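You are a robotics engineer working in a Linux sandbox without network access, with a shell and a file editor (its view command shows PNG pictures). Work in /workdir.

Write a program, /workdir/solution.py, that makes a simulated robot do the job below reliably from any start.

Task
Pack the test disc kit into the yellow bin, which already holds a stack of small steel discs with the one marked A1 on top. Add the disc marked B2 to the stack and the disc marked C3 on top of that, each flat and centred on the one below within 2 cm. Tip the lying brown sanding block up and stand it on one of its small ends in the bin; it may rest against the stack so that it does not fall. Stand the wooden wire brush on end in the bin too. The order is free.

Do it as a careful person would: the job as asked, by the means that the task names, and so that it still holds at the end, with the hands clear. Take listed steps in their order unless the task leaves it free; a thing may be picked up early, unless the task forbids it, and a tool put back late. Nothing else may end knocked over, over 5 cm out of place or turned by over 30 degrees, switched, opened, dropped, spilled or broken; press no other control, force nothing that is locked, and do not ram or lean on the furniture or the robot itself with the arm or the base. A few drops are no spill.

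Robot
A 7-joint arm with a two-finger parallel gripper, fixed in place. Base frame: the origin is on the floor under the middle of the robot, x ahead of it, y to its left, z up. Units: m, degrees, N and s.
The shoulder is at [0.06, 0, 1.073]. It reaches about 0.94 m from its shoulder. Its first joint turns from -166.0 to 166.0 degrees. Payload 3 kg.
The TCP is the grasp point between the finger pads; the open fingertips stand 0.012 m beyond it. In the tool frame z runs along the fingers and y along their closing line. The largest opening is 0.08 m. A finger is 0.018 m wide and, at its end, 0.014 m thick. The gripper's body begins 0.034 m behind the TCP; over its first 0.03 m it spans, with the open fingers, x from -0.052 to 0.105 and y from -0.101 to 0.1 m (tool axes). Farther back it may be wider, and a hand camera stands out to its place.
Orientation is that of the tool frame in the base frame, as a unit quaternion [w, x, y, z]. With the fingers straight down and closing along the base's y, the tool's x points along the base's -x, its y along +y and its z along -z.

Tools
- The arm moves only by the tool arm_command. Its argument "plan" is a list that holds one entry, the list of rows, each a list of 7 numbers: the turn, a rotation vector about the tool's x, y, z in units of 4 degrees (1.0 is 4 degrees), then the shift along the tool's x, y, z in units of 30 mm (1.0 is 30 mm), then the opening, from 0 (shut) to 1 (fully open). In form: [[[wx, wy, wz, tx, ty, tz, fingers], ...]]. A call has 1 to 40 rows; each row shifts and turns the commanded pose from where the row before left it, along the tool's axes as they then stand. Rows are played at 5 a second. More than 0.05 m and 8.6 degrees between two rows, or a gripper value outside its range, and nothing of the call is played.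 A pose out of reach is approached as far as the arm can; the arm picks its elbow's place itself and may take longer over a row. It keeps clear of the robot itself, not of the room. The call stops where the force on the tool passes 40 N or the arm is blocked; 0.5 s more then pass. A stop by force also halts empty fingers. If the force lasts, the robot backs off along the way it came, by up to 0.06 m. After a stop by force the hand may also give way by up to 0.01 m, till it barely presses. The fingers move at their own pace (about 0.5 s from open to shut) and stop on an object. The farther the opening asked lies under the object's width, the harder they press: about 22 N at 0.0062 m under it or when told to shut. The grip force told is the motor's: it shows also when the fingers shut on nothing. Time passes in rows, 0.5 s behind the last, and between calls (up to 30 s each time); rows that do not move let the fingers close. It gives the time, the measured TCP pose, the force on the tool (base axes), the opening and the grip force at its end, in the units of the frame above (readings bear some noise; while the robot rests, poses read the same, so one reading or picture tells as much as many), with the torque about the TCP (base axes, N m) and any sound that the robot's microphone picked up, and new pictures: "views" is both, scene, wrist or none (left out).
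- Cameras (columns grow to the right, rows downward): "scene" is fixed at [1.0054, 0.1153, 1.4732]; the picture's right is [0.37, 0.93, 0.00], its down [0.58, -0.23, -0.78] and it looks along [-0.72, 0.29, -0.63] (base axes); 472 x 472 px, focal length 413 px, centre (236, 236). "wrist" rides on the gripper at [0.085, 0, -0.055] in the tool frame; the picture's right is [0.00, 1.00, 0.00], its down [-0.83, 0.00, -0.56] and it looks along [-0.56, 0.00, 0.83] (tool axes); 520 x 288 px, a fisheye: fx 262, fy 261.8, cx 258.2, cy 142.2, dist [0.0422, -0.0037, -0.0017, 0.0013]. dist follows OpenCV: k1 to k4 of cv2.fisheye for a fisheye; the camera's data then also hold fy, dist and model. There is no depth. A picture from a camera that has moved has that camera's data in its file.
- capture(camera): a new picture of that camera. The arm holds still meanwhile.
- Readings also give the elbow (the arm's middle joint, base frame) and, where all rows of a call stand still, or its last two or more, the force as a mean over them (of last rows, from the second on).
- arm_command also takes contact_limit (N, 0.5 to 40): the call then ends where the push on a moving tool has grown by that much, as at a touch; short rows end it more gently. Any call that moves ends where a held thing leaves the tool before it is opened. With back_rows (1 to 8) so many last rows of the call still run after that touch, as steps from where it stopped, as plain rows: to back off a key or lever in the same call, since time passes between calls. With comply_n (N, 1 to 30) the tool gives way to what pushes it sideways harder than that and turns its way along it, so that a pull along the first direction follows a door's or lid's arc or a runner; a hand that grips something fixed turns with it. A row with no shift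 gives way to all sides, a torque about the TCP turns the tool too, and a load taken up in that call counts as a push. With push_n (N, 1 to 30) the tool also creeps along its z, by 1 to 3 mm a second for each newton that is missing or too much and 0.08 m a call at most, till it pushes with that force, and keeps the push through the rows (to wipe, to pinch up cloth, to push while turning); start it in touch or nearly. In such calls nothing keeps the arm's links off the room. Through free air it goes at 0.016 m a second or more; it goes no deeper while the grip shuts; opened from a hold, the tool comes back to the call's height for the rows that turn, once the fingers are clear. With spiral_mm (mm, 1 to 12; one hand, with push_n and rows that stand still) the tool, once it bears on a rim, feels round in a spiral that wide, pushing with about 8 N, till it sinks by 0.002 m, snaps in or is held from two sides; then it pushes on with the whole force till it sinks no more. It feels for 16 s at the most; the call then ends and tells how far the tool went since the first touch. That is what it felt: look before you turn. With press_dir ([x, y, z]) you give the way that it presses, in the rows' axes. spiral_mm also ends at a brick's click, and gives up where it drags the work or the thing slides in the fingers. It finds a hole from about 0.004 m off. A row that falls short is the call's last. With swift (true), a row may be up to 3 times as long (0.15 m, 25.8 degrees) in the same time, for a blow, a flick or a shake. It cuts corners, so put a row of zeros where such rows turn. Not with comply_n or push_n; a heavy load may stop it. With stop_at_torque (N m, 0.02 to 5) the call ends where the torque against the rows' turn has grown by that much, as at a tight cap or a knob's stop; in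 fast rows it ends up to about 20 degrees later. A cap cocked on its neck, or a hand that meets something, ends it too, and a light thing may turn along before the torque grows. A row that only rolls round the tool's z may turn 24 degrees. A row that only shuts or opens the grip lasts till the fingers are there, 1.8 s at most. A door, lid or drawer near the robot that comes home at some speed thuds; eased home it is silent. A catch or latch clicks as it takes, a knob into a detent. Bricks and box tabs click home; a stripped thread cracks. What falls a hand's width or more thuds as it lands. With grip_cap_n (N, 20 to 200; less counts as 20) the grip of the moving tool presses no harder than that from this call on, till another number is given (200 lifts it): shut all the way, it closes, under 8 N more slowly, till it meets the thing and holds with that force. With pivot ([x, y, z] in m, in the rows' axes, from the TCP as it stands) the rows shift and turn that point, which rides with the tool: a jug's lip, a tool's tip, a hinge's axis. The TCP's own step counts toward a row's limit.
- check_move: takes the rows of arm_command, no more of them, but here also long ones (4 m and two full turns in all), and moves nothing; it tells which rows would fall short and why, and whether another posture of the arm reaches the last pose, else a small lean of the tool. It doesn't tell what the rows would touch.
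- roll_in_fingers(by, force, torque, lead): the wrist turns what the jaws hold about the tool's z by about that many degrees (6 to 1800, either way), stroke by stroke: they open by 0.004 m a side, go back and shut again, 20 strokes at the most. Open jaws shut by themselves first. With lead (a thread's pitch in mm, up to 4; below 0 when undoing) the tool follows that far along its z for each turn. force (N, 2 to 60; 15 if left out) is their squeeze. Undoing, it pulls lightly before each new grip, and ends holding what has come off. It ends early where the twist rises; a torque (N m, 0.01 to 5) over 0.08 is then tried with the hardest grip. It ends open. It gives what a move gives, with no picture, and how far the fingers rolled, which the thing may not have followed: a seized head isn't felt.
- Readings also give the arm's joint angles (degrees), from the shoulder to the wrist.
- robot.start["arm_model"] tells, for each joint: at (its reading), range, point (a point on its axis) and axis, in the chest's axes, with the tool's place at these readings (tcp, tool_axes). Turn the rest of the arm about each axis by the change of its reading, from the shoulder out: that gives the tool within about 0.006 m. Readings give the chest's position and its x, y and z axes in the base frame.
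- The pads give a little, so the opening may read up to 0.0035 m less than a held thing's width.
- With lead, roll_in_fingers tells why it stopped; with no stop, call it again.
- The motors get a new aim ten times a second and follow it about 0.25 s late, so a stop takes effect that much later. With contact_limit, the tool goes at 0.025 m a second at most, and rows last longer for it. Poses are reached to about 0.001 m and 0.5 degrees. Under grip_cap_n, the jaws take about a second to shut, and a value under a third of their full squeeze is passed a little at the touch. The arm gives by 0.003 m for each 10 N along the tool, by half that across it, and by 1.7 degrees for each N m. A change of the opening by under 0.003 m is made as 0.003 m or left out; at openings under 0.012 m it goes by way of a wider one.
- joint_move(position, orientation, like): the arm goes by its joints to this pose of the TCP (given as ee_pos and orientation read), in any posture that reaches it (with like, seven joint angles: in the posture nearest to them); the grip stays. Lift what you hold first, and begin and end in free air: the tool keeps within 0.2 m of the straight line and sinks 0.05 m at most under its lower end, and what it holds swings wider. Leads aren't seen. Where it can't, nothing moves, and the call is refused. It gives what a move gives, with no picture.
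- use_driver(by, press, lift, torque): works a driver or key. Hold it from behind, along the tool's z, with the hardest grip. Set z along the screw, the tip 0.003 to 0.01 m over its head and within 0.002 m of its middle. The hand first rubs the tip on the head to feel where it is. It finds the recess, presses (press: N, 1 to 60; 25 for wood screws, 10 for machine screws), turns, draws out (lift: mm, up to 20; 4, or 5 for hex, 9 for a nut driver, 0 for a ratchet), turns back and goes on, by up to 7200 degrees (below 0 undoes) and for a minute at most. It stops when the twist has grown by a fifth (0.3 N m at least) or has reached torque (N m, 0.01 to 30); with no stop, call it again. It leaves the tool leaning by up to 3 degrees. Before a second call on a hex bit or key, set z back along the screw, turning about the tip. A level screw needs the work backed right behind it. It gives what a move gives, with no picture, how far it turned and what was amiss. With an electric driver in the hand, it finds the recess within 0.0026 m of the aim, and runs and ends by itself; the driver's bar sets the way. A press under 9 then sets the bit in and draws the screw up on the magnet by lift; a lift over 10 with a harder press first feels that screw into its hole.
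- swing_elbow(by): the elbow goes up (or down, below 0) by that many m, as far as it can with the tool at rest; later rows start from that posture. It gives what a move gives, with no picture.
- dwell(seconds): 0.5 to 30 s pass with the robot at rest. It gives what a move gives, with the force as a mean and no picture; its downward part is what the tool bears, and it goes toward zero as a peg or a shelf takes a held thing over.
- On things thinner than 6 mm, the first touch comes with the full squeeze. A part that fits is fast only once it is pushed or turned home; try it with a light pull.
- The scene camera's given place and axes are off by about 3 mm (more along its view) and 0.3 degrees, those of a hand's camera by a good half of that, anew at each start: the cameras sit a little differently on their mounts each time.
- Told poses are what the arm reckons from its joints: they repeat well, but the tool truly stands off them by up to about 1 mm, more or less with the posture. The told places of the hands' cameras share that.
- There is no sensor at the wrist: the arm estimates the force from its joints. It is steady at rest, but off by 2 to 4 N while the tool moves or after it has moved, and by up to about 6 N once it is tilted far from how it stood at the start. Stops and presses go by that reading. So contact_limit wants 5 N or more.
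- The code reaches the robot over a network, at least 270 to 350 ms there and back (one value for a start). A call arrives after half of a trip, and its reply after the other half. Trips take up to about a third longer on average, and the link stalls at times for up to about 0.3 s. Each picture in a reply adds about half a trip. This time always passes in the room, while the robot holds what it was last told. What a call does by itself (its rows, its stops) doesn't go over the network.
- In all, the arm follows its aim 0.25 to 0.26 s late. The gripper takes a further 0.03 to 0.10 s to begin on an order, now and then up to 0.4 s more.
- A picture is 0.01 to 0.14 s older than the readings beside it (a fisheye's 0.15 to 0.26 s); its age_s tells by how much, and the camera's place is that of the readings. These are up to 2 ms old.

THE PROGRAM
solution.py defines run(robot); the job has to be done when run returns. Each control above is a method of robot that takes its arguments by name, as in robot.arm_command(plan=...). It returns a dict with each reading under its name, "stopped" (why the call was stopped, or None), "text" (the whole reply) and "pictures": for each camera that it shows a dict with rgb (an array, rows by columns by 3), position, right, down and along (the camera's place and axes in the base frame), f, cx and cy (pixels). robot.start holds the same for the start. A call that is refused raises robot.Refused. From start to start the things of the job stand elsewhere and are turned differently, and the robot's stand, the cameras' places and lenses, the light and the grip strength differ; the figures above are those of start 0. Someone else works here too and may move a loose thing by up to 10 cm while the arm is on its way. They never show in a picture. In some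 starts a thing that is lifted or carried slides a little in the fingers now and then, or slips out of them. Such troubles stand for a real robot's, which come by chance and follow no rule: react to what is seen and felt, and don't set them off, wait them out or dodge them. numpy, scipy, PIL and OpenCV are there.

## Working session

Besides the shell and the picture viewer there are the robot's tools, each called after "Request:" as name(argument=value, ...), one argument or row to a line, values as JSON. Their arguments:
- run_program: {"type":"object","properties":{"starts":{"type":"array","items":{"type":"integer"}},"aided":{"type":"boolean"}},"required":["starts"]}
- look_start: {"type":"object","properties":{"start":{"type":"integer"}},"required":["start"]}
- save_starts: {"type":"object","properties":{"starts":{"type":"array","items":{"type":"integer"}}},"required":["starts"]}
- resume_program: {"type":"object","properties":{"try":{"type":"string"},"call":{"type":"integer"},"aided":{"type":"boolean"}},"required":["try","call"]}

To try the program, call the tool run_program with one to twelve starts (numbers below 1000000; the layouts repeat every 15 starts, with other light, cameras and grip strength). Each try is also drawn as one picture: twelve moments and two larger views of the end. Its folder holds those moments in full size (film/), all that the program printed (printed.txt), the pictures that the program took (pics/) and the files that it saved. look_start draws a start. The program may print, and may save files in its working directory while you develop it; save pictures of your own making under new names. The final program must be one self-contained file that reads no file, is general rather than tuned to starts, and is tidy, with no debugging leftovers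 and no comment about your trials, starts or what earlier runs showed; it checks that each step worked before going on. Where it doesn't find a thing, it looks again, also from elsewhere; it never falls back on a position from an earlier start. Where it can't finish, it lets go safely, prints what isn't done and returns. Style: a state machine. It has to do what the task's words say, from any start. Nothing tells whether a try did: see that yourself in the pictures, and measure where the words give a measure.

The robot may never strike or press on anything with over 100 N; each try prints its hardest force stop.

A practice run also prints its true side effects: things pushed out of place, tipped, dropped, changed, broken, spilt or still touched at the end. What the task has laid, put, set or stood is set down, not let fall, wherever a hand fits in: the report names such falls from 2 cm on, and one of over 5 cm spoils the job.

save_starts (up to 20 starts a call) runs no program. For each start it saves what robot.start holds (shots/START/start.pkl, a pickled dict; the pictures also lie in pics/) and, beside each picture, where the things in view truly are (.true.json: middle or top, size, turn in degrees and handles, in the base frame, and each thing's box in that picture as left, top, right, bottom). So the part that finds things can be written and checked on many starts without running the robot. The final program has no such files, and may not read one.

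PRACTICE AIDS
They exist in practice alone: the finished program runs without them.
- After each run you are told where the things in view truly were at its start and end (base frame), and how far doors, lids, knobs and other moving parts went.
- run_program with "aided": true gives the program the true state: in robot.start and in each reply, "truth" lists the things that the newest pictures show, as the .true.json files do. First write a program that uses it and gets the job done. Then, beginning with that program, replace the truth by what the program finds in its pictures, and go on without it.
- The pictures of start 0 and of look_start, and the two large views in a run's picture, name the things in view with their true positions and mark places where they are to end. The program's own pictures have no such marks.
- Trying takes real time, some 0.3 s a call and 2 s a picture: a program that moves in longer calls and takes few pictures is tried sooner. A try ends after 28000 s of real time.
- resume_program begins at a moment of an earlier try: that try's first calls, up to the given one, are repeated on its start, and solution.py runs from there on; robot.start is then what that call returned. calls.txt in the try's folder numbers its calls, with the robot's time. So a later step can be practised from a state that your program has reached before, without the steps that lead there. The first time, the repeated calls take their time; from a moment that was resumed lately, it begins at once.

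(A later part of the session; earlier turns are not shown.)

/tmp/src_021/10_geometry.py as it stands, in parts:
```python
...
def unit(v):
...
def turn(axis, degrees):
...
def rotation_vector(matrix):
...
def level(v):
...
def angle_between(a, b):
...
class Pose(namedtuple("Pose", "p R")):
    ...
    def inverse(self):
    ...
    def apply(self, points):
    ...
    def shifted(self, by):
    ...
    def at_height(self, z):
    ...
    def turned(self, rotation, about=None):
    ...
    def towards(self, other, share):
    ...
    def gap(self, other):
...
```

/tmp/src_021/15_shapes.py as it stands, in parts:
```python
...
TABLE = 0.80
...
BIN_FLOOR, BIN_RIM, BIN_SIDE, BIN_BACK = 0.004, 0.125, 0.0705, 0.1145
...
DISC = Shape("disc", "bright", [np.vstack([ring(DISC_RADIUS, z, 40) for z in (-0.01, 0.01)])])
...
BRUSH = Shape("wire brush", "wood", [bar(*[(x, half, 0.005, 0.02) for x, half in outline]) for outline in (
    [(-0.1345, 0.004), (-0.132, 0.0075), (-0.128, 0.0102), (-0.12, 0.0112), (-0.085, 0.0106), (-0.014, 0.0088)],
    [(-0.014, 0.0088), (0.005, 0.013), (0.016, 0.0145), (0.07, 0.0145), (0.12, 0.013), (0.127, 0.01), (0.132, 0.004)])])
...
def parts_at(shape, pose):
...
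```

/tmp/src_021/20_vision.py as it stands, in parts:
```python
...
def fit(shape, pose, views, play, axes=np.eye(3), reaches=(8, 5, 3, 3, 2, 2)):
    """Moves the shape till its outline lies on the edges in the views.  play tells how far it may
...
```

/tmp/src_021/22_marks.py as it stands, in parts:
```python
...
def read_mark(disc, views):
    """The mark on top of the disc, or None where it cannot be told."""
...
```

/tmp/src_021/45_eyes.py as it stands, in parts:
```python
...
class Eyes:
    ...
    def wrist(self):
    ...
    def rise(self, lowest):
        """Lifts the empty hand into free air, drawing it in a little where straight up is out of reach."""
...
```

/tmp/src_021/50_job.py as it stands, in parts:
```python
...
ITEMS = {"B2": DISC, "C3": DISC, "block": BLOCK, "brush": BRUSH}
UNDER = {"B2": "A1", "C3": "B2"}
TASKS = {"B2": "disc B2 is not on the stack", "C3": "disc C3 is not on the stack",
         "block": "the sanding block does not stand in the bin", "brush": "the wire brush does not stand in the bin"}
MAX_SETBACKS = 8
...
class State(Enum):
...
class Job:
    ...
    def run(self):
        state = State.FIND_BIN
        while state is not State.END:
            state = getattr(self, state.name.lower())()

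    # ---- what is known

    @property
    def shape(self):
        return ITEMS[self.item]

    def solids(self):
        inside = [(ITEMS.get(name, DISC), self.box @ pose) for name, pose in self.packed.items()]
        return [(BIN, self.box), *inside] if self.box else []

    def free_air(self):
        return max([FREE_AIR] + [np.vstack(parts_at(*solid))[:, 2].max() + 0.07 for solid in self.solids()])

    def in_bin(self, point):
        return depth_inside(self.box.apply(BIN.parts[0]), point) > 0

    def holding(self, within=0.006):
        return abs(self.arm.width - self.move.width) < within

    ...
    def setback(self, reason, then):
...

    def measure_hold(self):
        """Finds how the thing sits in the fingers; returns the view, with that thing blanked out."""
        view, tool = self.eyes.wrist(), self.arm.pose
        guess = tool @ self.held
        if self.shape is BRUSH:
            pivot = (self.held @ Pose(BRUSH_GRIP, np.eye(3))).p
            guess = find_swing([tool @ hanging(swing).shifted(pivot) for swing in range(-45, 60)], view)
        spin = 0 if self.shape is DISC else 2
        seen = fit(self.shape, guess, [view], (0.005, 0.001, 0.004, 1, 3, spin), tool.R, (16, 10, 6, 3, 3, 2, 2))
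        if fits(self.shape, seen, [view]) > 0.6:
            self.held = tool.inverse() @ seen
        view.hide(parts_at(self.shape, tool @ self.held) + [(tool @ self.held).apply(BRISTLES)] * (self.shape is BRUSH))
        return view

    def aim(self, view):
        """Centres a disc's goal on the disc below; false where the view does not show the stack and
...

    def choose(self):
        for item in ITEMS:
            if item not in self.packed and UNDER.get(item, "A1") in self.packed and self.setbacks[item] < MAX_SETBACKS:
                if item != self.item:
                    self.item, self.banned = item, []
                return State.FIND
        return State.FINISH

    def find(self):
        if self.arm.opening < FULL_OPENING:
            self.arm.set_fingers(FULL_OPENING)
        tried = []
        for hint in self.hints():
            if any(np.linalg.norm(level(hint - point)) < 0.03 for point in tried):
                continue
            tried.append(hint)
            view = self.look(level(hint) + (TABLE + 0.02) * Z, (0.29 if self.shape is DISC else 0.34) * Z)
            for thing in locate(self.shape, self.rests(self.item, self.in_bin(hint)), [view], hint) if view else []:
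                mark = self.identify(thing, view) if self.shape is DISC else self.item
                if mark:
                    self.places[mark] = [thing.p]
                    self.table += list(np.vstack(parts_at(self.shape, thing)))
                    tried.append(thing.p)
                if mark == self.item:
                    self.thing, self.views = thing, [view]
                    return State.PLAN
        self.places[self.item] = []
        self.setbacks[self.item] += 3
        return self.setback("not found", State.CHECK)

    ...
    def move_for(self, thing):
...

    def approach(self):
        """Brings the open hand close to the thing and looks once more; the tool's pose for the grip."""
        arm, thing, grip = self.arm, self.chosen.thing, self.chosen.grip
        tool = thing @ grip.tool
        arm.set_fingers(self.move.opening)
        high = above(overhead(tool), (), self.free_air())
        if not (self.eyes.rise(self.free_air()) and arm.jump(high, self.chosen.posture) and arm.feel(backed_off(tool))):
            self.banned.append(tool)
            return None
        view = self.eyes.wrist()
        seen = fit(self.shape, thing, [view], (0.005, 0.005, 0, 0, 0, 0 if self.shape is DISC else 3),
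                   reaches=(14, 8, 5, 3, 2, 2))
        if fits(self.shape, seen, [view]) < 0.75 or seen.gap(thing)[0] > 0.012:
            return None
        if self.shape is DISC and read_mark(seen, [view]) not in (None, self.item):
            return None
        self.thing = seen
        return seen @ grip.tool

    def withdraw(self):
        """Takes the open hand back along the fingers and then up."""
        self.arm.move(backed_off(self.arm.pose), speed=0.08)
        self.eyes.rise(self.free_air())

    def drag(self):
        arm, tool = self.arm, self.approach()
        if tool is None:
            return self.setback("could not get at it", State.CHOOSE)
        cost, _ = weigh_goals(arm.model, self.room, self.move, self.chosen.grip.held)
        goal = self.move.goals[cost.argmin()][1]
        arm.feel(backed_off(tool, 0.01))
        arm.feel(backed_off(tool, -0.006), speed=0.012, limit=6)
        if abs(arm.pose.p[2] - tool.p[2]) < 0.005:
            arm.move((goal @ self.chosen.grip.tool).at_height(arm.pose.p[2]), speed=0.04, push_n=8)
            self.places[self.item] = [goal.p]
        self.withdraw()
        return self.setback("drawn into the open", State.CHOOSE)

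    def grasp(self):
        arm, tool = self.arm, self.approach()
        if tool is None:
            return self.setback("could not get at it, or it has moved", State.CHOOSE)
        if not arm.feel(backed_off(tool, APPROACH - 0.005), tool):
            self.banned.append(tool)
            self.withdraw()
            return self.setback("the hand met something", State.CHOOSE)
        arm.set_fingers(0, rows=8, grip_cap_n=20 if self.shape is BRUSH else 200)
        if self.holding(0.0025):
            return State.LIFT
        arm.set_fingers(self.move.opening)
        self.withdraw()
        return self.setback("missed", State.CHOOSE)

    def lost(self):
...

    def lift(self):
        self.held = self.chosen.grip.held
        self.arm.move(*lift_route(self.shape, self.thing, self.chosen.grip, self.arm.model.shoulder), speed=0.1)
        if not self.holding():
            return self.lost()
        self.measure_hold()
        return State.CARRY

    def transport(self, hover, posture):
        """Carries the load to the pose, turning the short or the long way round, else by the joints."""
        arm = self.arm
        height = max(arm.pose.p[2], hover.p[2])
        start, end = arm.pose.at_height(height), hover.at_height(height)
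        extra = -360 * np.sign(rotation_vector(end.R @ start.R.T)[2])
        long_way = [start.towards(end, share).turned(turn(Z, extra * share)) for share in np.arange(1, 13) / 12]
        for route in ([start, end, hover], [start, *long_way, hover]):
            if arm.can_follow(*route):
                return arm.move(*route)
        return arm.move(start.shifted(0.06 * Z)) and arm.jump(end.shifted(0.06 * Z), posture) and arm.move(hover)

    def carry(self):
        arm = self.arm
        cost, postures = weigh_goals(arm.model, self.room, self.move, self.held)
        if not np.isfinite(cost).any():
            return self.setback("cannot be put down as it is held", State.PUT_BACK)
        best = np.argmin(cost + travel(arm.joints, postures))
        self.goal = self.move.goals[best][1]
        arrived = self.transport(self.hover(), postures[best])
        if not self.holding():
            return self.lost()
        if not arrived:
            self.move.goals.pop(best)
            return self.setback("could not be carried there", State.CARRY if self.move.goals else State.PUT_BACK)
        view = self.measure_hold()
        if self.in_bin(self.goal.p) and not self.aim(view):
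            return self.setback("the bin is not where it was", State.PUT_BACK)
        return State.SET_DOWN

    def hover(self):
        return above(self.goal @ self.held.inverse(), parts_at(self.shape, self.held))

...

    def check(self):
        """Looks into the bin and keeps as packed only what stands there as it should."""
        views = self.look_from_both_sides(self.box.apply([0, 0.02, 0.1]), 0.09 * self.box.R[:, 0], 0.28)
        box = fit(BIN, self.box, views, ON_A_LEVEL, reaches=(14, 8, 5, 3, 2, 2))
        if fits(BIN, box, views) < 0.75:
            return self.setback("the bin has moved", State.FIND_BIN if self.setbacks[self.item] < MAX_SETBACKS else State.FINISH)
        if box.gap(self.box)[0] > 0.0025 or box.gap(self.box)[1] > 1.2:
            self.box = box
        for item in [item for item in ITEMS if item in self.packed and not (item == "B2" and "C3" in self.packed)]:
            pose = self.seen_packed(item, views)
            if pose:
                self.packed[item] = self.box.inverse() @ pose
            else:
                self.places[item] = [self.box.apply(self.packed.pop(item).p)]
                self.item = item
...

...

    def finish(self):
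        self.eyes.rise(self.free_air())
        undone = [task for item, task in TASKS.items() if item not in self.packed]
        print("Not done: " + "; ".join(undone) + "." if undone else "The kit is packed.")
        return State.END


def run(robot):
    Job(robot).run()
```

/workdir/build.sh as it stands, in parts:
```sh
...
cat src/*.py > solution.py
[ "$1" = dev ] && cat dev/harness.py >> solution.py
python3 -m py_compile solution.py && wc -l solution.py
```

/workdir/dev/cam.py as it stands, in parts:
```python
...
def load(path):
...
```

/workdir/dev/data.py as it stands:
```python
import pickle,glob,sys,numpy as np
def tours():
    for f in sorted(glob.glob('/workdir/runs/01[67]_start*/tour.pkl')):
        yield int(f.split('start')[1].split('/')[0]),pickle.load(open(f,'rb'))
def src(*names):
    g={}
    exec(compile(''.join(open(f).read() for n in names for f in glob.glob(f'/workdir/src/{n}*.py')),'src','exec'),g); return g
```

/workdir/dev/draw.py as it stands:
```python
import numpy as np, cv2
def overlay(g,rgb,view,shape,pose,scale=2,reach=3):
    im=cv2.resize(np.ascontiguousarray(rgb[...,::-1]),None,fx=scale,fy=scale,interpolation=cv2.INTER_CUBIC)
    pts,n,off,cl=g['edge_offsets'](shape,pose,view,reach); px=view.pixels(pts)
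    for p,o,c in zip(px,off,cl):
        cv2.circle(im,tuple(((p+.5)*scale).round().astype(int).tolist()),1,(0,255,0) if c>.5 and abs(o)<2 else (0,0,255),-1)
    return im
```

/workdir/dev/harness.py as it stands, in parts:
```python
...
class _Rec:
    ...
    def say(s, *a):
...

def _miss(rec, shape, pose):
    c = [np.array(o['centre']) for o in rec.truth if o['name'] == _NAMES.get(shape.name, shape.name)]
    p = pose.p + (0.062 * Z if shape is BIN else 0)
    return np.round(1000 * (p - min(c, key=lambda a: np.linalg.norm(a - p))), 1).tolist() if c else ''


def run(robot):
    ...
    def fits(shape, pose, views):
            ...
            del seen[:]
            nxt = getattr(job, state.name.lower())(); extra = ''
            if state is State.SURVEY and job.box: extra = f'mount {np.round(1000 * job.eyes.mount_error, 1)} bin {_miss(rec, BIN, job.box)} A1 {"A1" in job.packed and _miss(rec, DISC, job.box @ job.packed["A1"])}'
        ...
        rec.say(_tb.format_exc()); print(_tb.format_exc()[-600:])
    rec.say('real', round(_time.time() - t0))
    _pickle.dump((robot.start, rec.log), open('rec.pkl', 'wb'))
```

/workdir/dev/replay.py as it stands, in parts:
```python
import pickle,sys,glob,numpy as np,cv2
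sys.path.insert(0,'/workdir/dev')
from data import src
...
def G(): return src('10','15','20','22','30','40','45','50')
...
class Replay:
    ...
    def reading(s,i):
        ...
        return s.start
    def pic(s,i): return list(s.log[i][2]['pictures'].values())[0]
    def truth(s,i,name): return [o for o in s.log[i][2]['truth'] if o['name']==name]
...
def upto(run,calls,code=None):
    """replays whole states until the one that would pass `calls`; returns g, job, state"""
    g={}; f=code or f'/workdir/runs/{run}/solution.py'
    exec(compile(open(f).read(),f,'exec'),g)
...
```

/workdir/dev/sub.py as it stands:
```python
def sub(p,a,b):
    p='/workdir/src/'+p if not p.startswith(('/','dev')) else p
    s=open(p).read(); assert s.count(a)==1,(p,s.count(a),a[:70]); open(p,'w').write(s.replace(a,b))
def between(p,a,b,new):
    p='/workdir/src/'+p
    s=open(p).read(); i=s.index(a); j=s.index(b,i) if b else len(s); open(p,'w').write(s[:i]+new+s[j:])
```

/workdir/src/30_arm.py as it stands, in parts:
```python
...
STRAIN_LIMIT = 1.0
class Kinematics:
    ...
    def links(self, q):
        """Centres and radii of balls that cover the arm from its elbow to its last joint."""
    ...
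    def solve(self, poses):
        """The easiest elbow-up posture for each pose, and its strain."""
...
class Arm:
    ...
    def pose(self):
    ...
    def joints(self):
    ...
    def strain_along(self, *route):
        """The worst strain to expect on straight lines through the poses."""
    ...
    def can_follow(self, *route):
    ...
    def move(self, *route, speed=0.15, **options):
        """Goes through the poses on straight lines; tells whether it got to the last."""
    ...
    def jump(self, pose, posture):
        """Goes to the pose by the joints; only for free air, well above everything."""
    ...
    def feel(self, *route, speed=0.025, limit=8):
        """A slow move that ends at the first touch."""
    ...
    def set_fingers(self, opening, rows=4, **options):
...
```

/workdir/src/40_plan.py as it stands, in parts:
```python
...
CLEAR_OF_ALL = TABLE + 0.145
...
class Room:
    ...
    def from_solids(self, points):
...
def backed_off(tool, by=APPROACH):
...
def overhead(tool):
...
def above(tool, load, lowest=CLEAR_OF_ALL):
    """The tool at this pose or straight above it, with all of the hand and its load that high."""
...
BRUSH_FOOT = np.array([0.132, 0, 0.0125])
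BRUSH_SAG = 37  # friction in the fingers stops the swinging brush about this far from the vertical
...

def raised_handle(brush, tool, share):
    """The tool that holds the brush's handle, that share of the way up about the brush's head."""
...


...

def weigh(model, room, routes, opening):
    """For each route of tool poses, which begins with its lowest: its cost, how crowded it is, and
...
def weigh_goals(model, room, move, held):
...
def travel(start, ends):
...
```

```bash
cd /workdir; cat > /tmp/e2.py <<'E'
import sys; sys.path.insert(0,'/workdir/dev')
from sub import *
between('40_plan.py','def raised_handle','def weigh(','''def handle_arc(brush, tool, degrees):
    """The hand's way as it raises the brush's handle by that angle about the lowest edge of the head,
    which stays put on the table while the handle turns in the fingers."""
    edges = brush.apply([(0.125, 0, -0.02), (0.132, 0, 0.007)])
    edge = edges[edges[:, 2].argmin()]
    return [Pose(tool.turned(turn(tool.R[:, 1], angle), edge).p, tool.R) for angle in np.linspace(0, degrees, 7)[1:]]


def lift_route(shape, thing, grip, shoulder):
    """Most things go straight up.  The brush is raised about its head; in the air the hand then
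    tilts on till it has the wanted swing."""
    tool = thing @ grip.tool
    if shape is not BRUSH:
        return [above(tool, parts_at(shape, grip.held))]
    arc = handle_arc(thing, tool, 90 - BRUSH_SAG)
    inward = level(shoulder - arc[-1].p)
    spare = max(0, np.linalg.norm(inward) - 0.6)
    high = arc[-1].at_height(CLEAR_OF_ALL + 0.25)
    sagging = turn(thing.R[:, 1], 90 - BRUSH_SAG) @ thing.R
    return [*arc, high.shifted(unit(inward) * spare / 2),
            Pose(high.p + unit(inward) * spare, sagging @ grip.held.R.T)]


''')
J='50_job.py'
sub(J,'''        state = State.FIND_BIN
        while state is not State.END:
            state = getattr(self, state.name.lower())()
''','''        state = State.FIND_BIN
        while state is not State.END:
            state = self.step(state)
        undone = [task for item, task in TASKS.items() if item not in self.packed]
        print("Not done: " + "; ".join(undone) + "." if undone else "The kit is packed.")

    def step(self, state):
        try:
            return getattr(self, state.name.lower())()
        except (self.robot.Refused, RuntimeError, ValueError) as fault:
            if state is State.FINISH:
                then = State.END
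            elif state is State.PUT_BACK or not self.packed or self.setbacks[self.item] > MAX_SETBACKS:
                then = State.FINISH
            else:
                then = State.PUT_BACK if self.loaded() else State.CHOOSE
            return self.setback(f"{state.name} broke off ({fault})", then)
''')
sub(J,'''    def holding(self, within=0.006):
''','''    def loaded(self):
        return self.arm.opening == 0 and self.arm.width > 0.005

    def holding(self, within=0.006):
''')
between(J,'    def choose(self):','    def find(self):','''    def choose(self):
        """An item that gives trouble waits for the others, but the tall brush always comes last."""
        ready = [item for item in ITEMS if item not in self.packed and UNDER.get(item, "A1") in self.packed
                 and self.setbacks[item] < MAX_SETBACKS]
        if not ready:
            return State.FINISH
        item = min(ready, key=lambda item: (item == "brush", self.setbacks[item] > MAX_SETBACKS / 2))
        if item != self.item:
            self.item, self.banned = item, []
        return State.FIND

''')
between(J,'    def approach(self):','    def withdraw(self):','''    def approach(self):
        """Brings the open hand close to the thing and looks once more; the tool's pose for the grip."""
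        arm, thing, grip = self.arm, self.chosen.thing, self.chosen.grip
        tool = thing @ grip.tool
        arm.set_fingers(self.move.opening)
        high = above(overhead(tool), (), self.free_air())
        if not (self.eyes.rise(self.free_air()) and arm.jump(high, self.chosen.posture) and arm.feel(backed_off(tool))):
            self.banned.append(tool)
            return None
        seen = self.still_at(thing, 0.012, 0.75)
        if seen is None:
            return None
        self.thing = seen
        return seen @ grip.tool

''')
sub(J,'''    def measure_hold(self):''','''    def still_at(self, thing, within, least_fit):
        """The thing's pose in a new wrist view, or None where it is not that near to this pose."""
        view = self.eyes.wrist()
        seen = fit(self.shape, thing, [view], (0.005, 0.005, 0, 0, 0, 0 if self.shape is DISC else 3),
                   reaches=(14, 8, 5, 3, 2, 2))
        if fits(self.shape, seen, [view]) < least_fit or seen.gap(thing)[0] > within:
            return None
        return None if self.shape is DISC and read_mark(seen, [view]) not in (None, self.item) else seen

    def measure_hold(self):''')
sub(J,'''        arm.feel(backed_off(tool, 0.01))
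        arm.feel(backed_off(tool, -0.006), speed=0.012, limit=6)
        if abs(arm.pose.p[2] - tool.p[2]) < 0.005:
''','''        if arm.feel(backed_off(tool, 0.01)) and self.still_at(self.thing, 0.008, 0.5):
            arm.feel(backed_off(tool, -0.006), speed=0.012, limit=6)
        if abs(arm.pose.p[2] - tool.p[2]) < 0.005:
''')
sub(J,'''        arm.set_fingers(0, rows=8, grip_cap_n=20 if self.shape is BRUSH else 200)
        if self.holding(0.0025):
            return State.LIFT
        arm.set_fingers(self.move.opening)
        self.withdraw()
        return self.setback("missed", State.CHOOSE)
''','''        if self.still_at(self.thing, 0.008, 0.5):
            self.held = self.chosen.grip.held
            arm.set_fingers(0, rows=8, grip_cap_n=20 if self.shape is BRUSH else 200)
            if self.holding(0.0025):
                return State.LIFT
            arm.set_fingers(self.move.opening)
        self.withdraw()
        return self.setback("not between the fingers", State.CHOOSE)
''')
between(J,'    def lift(self):','    def check(self):','''    def lift(self):
        self.arm.move(*lift_route(self.shape, self.thing, self.chosen.grip, self.arm.model.shoulder), speed=0.1)
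        if not self.holding():
            return self.lost()
        self.measure_hold()
        return State.CARRY

    def hover(self, tool):
        return above(tool, parts_at(self.shape, self.held))

    def transport(self, tool):
        """Carries the load to above the pose, turning the short or the long way round, else by the joints."""
        arm, hover = self.arm, self.hover(tool)
        height = max(arm.pose.p[2], hover.p[2])
        start, end = arm.pose.at_height(height), hover.at_height(height)
        extra = -360 * np.sign(rotation_vector(end.R @ start.R.T)[2])
        long_way = [start.towards(end, share).turned(turn(Z, extra * share)) for share in np.arange(1, 13) / 12]
        for route in ([start, end, hover], [start, *long_way, hover]):
            if arm.strain_along(*route, tool) < 1.2 * STRAIN_LIMIT and arm.can_follow(*route):
                if arm.move(*route) and arm.strain_along(tool) < 1.5 * STRAIN_LIMIT:
                    return True
                break
        posture = arm.model.solve([tool])[0][0]
        return (arm.move(arm.pose.at_height(height + 0.06)) and arm.jump(end.shifted(0.06 * Z), posture)
                and arm.move(hover))

    def carry(self):
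        arm, held = self.arm, self.held
        cost, postures = weigh_goals(arm.model, self.room, self.move, held)
        if not np.isfinite(cost).any() or self.setbacks[self.item] >= MAX_SETBACKS:
            return self.setback("cannot be put down as it is held", State.PUT_BACK)
        best = np.argmin(cost + travel(arm.joints, postures))
        extra, self.goal = self.move.goals[best]
        self.move.goals[best] = (extra + 0.5, self.goal)    # a second try will favour another goal
        arrived = self.transport(self.goal @ held.inverse())
        if not self.holding():
            return self.lost()
        view = self.measure_hold()
        if not arrived:
            return self.setback("could not be carried there", State.CARRY)
        if np.any(np.array(held.gap(self.held)) > (0.012, 6)):
            return self.setback("has shifted in the fingers", State.CARRY)
        if self.in_bin(self.goal.p) and not self.aim(view):
            return self.setback("the bin is not where it was", State.PUT_BACK)
        return State.SET_DOWN

    def set_down(self):
        arm, goal = self.arm, self.goal
        route = [goal.shifted(0.012 * Z)]
        if self.shape is BRUSH:
            goal = goal.turned(turn(-self.box.R[:, 0], 9), goal.apply(BRUSH_FOOT) + 0.055 * Z)
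            goal = goal.shifted((self.box.p[2] + BIN_FLOOR - goal.apply(BRUSH_FOOT)[2]) * Z)
            route = [self.goal.shifted(0.02 * Z), goal.shifted(0.012 * Z)]
        *route, tool = [pose @ self.held.inverse() for pose in (*route, goal)]
        hover = self.hover(route[0])
        clear = arm.move(hover, speed=0.06) and arm.feel(*route, limit=6)
        landed = clear and not arm.feel(tool.shifted(-0.012 * Z), speed=0.012, limit=5) and arm.reading["stopped"]
        if not self.holding():
            return self.lost()
        if not landed:
            arm.move(arm.pose.at_height(hover.p[2]), speed=0.06)
            self.measure_hold()
            return self.setback("did not land where it should", State.CARRY)
        self.let_go()
        self.places[self.item], self.banned = [goal.p], []
        if not self.in_bin(goal.p):
            self.setbacks[self.item] += 1
            return State.CHOOSE
        self.packed[self.item] = self.box.inverse() @ goal
        return State.CHECK

    def put_back(self):
        """Sets the thing down where it was taken.  The brush lands on its head and is laid down about it."""
        arm, tool = self.arm, self.thing @ self.chosen.grip.tool
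        self.banned.append(tool)
        if self.shape is BRUSH:
            tool = handle_arc(self.thing, tool, self.slope(tool))[-1]
        if self.transport(tool) or arm.move(self.hover(arm.pose), self.hover(tool)):
            arm.feel(tool.shifted(-0.025 * Z), limit=6)
        for _ in range(5 if self.shape is BRUSH else 0):
            self.measure_hold()
            if arm.feel(*handle_arc(arm.pose @ self.held, arm.pose, -self.slope(arm.pose))):
                break
        self.let_go()
        return State.CHECK

    def slope(self, tool):
        return angle_between((tool @ self.held).R[:, 0], self.thing.R[:, 0])

''')
sub(J,'''    def drag(self):''','''    def let_go(self):
        self.arm.set_fingers(self.move.opening, rows=6)
        self.withdraw()

    def drag(self):''')
between(J,'    def finish(self):','def run(robot)','''    def finish(self):
        if self.loaded():
            self.arm.feel(self.arm.pose.at_height(TABLE))
            self.let_go()
        self.eyes.rise(self.free_air())
        return State.END


''')
sub('dev/harness.py',"nxt = getattr(job, state.name.lower())()","nxt = job.step(state)")
sub('dev/harness.py',"    rec.say('real'","    print('packed', list(job.packed))\n    rec.say('real'")
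sub('dev/harness.py',"def _miss(rec, shape, pose):\n","def _miss(rec, shape, pose):\n    if not rec.truth: return ''\n")
E
python /tmp/e2.py; ./build.sh dev
```

```text
1437 solution.py
```

```bash
cd /workdir; cat > dev/plans.py <<'E'
"""collects the planning problems of recorded runs into /tmp/plans.pkl-like cache (views kept as raw pictures)"""
import sys,glob,pickle; sys.path.insert(0,'/workdir/dev')
from replay import *
out=[]
for d in sorted(glob.glob('/workdir/runs/02[01]_*')):
    run=d.split('/')[-1]; g={}; f=d+'/solution.py'
    exec(compile(open(f).read(),f,'exec'),g)
    r=Replay(run); job=g['Job'](r); S=g['State']; state=S.FIND_BIN
    g['print']=lambda *a:None
    try:
      while state is not S.END:
        n0=r.pos; nxt=getattr(job,state.name.lower())()
        if state is S.PLAN and nxt in (S.GRASP,S.DRAG):
            caps=[i for i in range(r.pos) if r.log[i][0]=='capture' and 'wrist' in r.log[i][2]['pictures']]
            T=lambda p:(p.p,p.R)
            out.append(dict(run=run,item=job.item,thing=T(job.thing),box=T(job.box),packed={k:T(v) for k,v in job.packed.items()},table=np.array(job.table),
                 caps=caps[-3:],mount=job.eyes.mount_error,nxt=nxt.name,cost=job.chosen.cost,crowd=job.chosen.crowding,tool=T(job.chosen.thing@job.chosen.grip.tool),banned=[T(b) for b in job.banned]))
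        state=nxt
    except Exception as e: print(run,'broke',repr(e)[:100])
    print(run,len(out),flush=True)
pickle.dump(out,open('/workdir/dev/plans.pkl','wb'))
E
time python dev/plans.py 2>&1 | tail -30
```

```text
020_start10 5
020_start11 10
020_start12 17
020_start13 24
020_start14 29
020_start2 34
020_start3 39
020_start4 45
020_start5 50
020_start6 56
020_start8 61
020_start9 66
021_start105 73
021_start106 78
021_start107 85
021_start108 91
021_start110 98
021_start111 103
021_start112 112
021_start114 118
021_start116 123
021_start117 130
021_start118 135
021_start119 140
real	9m31.231s
user	9m28.000s
sys	0m2.501s
```

```bash
cd /workdir; cat > dev/replan.py <<'E'
import sys,pickle,time; sys.path.insert(0,'/workdir/dev')
from replay import *
g=G(); P=lambda t:g['Pose'](*t)
def setup(c,cache={}):
    if c['run'] not in cache: cache.clear(); cache[c['run']]=Replay(c['run'])
    r=cache[c['run']]; job=g['Job'](r); job.item=c['item']; job.box=P(c['box']); job.packed={k:P(v) for k,v in c['packed'].items()}; job.table=list(c['table'])
    job.views=[r.view(g,i,c['mount']) for i in c['caps']]; job.thing=P(c['thing'])
    job.room=g['Room'](job.solids(),job.views,job.shape,job.thing)
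    return job
if __name__=='__main__':
  for c in pickle.load(open('/workdir/dev/plans.pkl','rb')):
    job=setup(c); t=time.time(); move=job.move_for(job.thing); p=g['make_plan'](job.arm.model,job.room,move,[P(b) for b in c['banned']])
    old=P(c['tool']); lean=lambda t:g['angle_between'](t.R[:,2],-g['Z'])
    if p is None or c['nxt']=='DRAG' or abs(p.cost-c['cost'])>0.15:
        print(c['run'],c['item'],c['nxt'],'old %.2f %.2f lean %.0f'%(c['cost'],c['crowd'],lean(old)),'new',p and '%.2f %.2f lean %.0f turn %.0f'%(p.cost,p.crowding,lean(p.thing@p.grip.tool),old.gap(p.thing@p.grip.tool)[1]),'%.1fs'%(time.time()-t),flush=True)
E
time python dev/replan.py
```

```text
020_start10 block GRASP old 2.13 0.02 lean 25 new 1.56 0.02 lean 25 turn 0 3.6s
020_start11 block GRASP old 3.47 1.52 lean 35 new 1.60 0.07 lean 35 turn 0 2.4s
020_start12 block GRASP old 2.30 0.31 lean 45 new 1.78 0.04 lean 45 turn 0 2.4s
020_start13 block DRAG old 1.11 0.02 lean 0 new 1.88 0.14 lean 25 turn 93 3.8s
020_start13 brush GRASP old 1.15 0.19 lean 0 new 0.97 0.01 lean 0 turn 0 0.6s
020_start14 block GRASP old 3.90 1.55 lean 35 new 1.83 0.04 lean 35 turn 0 2.8s
020_start2 brush GRASP old 3.69 2.01 lean 15 new 3.89 1.85 lean 21 turn 15 0.4s
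020_start3 brush GRASP old 2.68 1.60 lean 0 new 1.17 0.09 lean 0 turn 0 0.4s
020_start4 B2 GRASP old 1.25 0.01 lean 0 new 1.47 0.01 lean 9 turn 90 1.9s
020_start4 B2 GRASP old 1.37 0.12 lean 0 new 1.77 0.22 lean 9 turn 165 1.9s
020_start4 brush GRASP old 2.44 1.41 lean 0 new 1.12 0.09 lean 0 turn 0 0.5s
020_start8 B2 GRASP old 1.37 0.09 lean 9 new 1.75 0.09 lean 9 turn 0 2.1s
021_start105 B2 GRASP old 2.05 0.02 lean 18 new 2.42 0.02 lean 18 turn 0 1.7s
021_start105 B2 GRASP old 2.43 0.58 lean 18 new 2.87 0.58 lean 18 turn 0 1.5s
021_start105 B2 GRASP old 2.85 0.52 lean 18 new 3.12 0.52 lean 18 turn 0 1.5s
021_start106 B2 GRASP old 1.32 0.01 lean 9 new 1.59 0.00 lean 18 turn 180 1.9s
021_start107 block DRAG old 1.44 0.04 lean 0 new 2.12 0.07 lean 25 turn 93 3.8s
021_start107 block GRASP old 2.66 0.48 lean 35 new 2.17 0.09 lean 25 turn 60 4.0s
021_start107 brush GRASP old 3.66 1.96 lean 15 new 3.91 1.86 lean 21 turn 15 0.7s
021_start108 brush GRASP old 2.68 1.60 lean 0 new 1.18 0.10 lean 0 turn 0 0.4s
021_start110 brush GRASP old 2.44 1.56 lean 0 new 0.88 0.00 lean 0 turn 0 0.7s
021_start110 brush GRASP old 2.96 1.85 lean 0 new 1.21 0.10 lean 0 turn 0 0.7s
021_start112 block DRAG old 1.05 0.09 lean 0 new None 0.1s
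021_start112 block DRAG old 1.05 0.13 lean 0 new 1.41 0.00 lean 45 turn 98 4.0s
021_start112 block DRAG old 0.79 0.01 lean 0 new 1.32 0.00 lean 35 turn 95 3.7s
021_start112 block DRAG old 0.95 0.01 lean 0 new 1.34 0.01 lean 35 turn 95 3.8s
021_start112 block GRASP old 3.47 1.44 lean 25 new 1.49 0.00 lean 25 turn 180 2.7s
021_start116 block GRASP old 2.93 0.75 lean 25 new 1.56 0.03 lean 35 turn 180 2.6s
021_start117 block DRAG old 0.99 0.01 lean 0 new 1.80 0.04 lean 45 turn 98 2.3s
021_start117 block DRAG old 0.72 0.01 lean 0 new 1.58 0.00 lean 25 turn 93 3.5s
021_start119 block GRASP old 4.16 1.75 lean 35 new 1.97 0.05 lean 35 turn 0 2.6s
real	4m33.648s
user	4m32.243s
sys	0m0.781s
```

```bash
cd /workdir; cat runs/021_start110/trace.txt | cut -c1-170 | sed -n 10,18p; cat > /tmp/k3.py <<'E'
import sys; sys.path.insert(0,'/workdir/dev')
from replan import *
np.set_printoptions(precision=3,suppress=True,linewidth=150)
for c in pickle.load(open('/workdir/dev/plans.pkl','rb')):
    if c['run']=='021_start110' and c['item']=='C3':
        job=setup(c); M=job.arm.model; move=job.move_for(job.thing); p=g['make_plan'](M,job.room,move,[P(b) for b in c['banned']])
        print(c['cost'],c['crowd'],p.cost,p.crowding)
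        q,s=M.solve([P(c['tool'])]); cen,rad=M.links(q); print(np.degrees(q), job.room.from_solids(cen)-rad)
r=Replay('021_start110')
for i in (50,51,52):
    print(i,r.log[i][0],r.log[i][2]['text'][-200:] if i>50 else '')
    q=np.radians([r.reading(i)['joint angles']]); cen,rad=M.links(q); print(np.degrees(q), job.room.from_solids(cen)-rad)
E
python /tmp/k3.py
```

```text
41 t=80 B2 CHECK -> CHOOSE B2 [2.0, 70.0, 94.0] [0.8, -0.2, 0.0] bin0.95 dis1.00
43 t=84 C3 FIND -> PLAN miss [-0.3, -0.4, 0.0] w 0.0796 dis1.00 dis0.41
47 t=89 C3 PLAN -> GRASP miss [0.2, 0.2, 0.0] w 0.0796 cost 3.96 crowd 2.39 lean 27 
55 t=113 C3 GRASP -> CHOOSE miss [0.2, -0.1, 0.0] w 0.0796 dis1.00
57 t=115 C3 FIND -> PLAN miss [0.7, 0.3, 0.0] w 0.0796 dis1.00 dis0.41
61 t=120 C3 PLAN -> GRASP miss [0.4, 1.0, 0.0] w 0.0796 cost 4.14 crowd 2.78 lean 18 
67 t=143 C3 GRASP -> LIFT miss [0.2, 0.5, 0.0] w 0.0676 dis0.81
69 t=145 C3 LIFT -> CARRY miss [1.2, 0.4, 1.2] slid [-0.8  0.2 -2.2] [-0.  -0.7 -0. ] w 0.0676 dis0.97
72 t=150 C3 CARRY -> SET_DOWN miss [0.6, 1.0, 1.4] slid [-0.6  0.4 -2.4] [-0.1 -0.5 -0. ] w 0.0676 dis1.00 AIM 1.00 0.92 [-2.1 -1.3]
3.964132491716331 2.390768606453755 4.020593650274623 2.716908458318702
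[[ 63.858  66.277   5.934  54.381 -38.015  53.91  -92.941]] [[ 0.059  0.024 -0.01   0.039  0.078  0.095  0.113  0.169  0.133  0.104]]
4.135202008059943 2.782384120757557 4.262215846757616 3.1087138207593865
[[69.927 64.683 -8.364 57.654 -8.963 47.028 57.524]] [[0.057 0.034 0.011 0.053 0.089 0.12  0.117 0.172 0.138 0.125]]
50 capture 
[[ 67.   57.5   3.4  62.4 -35.   54.8 -92.1]] [[0.09  0.06  0.035 0.092 0.122 0.148 0.163 0.216 0.177 0.127]]
51 arm_command bout the tool's z of: [230.0, -120.0]
the forearm leant on something, up to 23 N
chest position: [-0.0002, -0.0005, 1.073]
chest axes: [[1.0, 0.0, 0.0003], [0.0, 1.0, 0.0005], [-0.0003, -0.0005, 1.0]]
[[ 65.5  65.4   3.   55.  -35.   52.5 -93.8]] [[ 0.061  0.027 -0.006  0.044  0.083  0.102  0.118  0.173  0.136  0.107]]
52 arm_command nts allow a turn about the tool's z of: [230.0, -120.0]
the forearm leant on something, up to 23 N
chest position: [0.0001, -0.0, 1.073]
chest axes: [[1.0, 0.0, 0.0], [0.0, 1.0, 0.0], [0.0, 0.0, 1.0]]
[[ 66.7  57.2   3.8  62.8 -35.5  54.5 -92.4]] [[0.091 0.061 0.036 0.094 0.124 0.148 0.165 0.217 0.179 0.128]]
```

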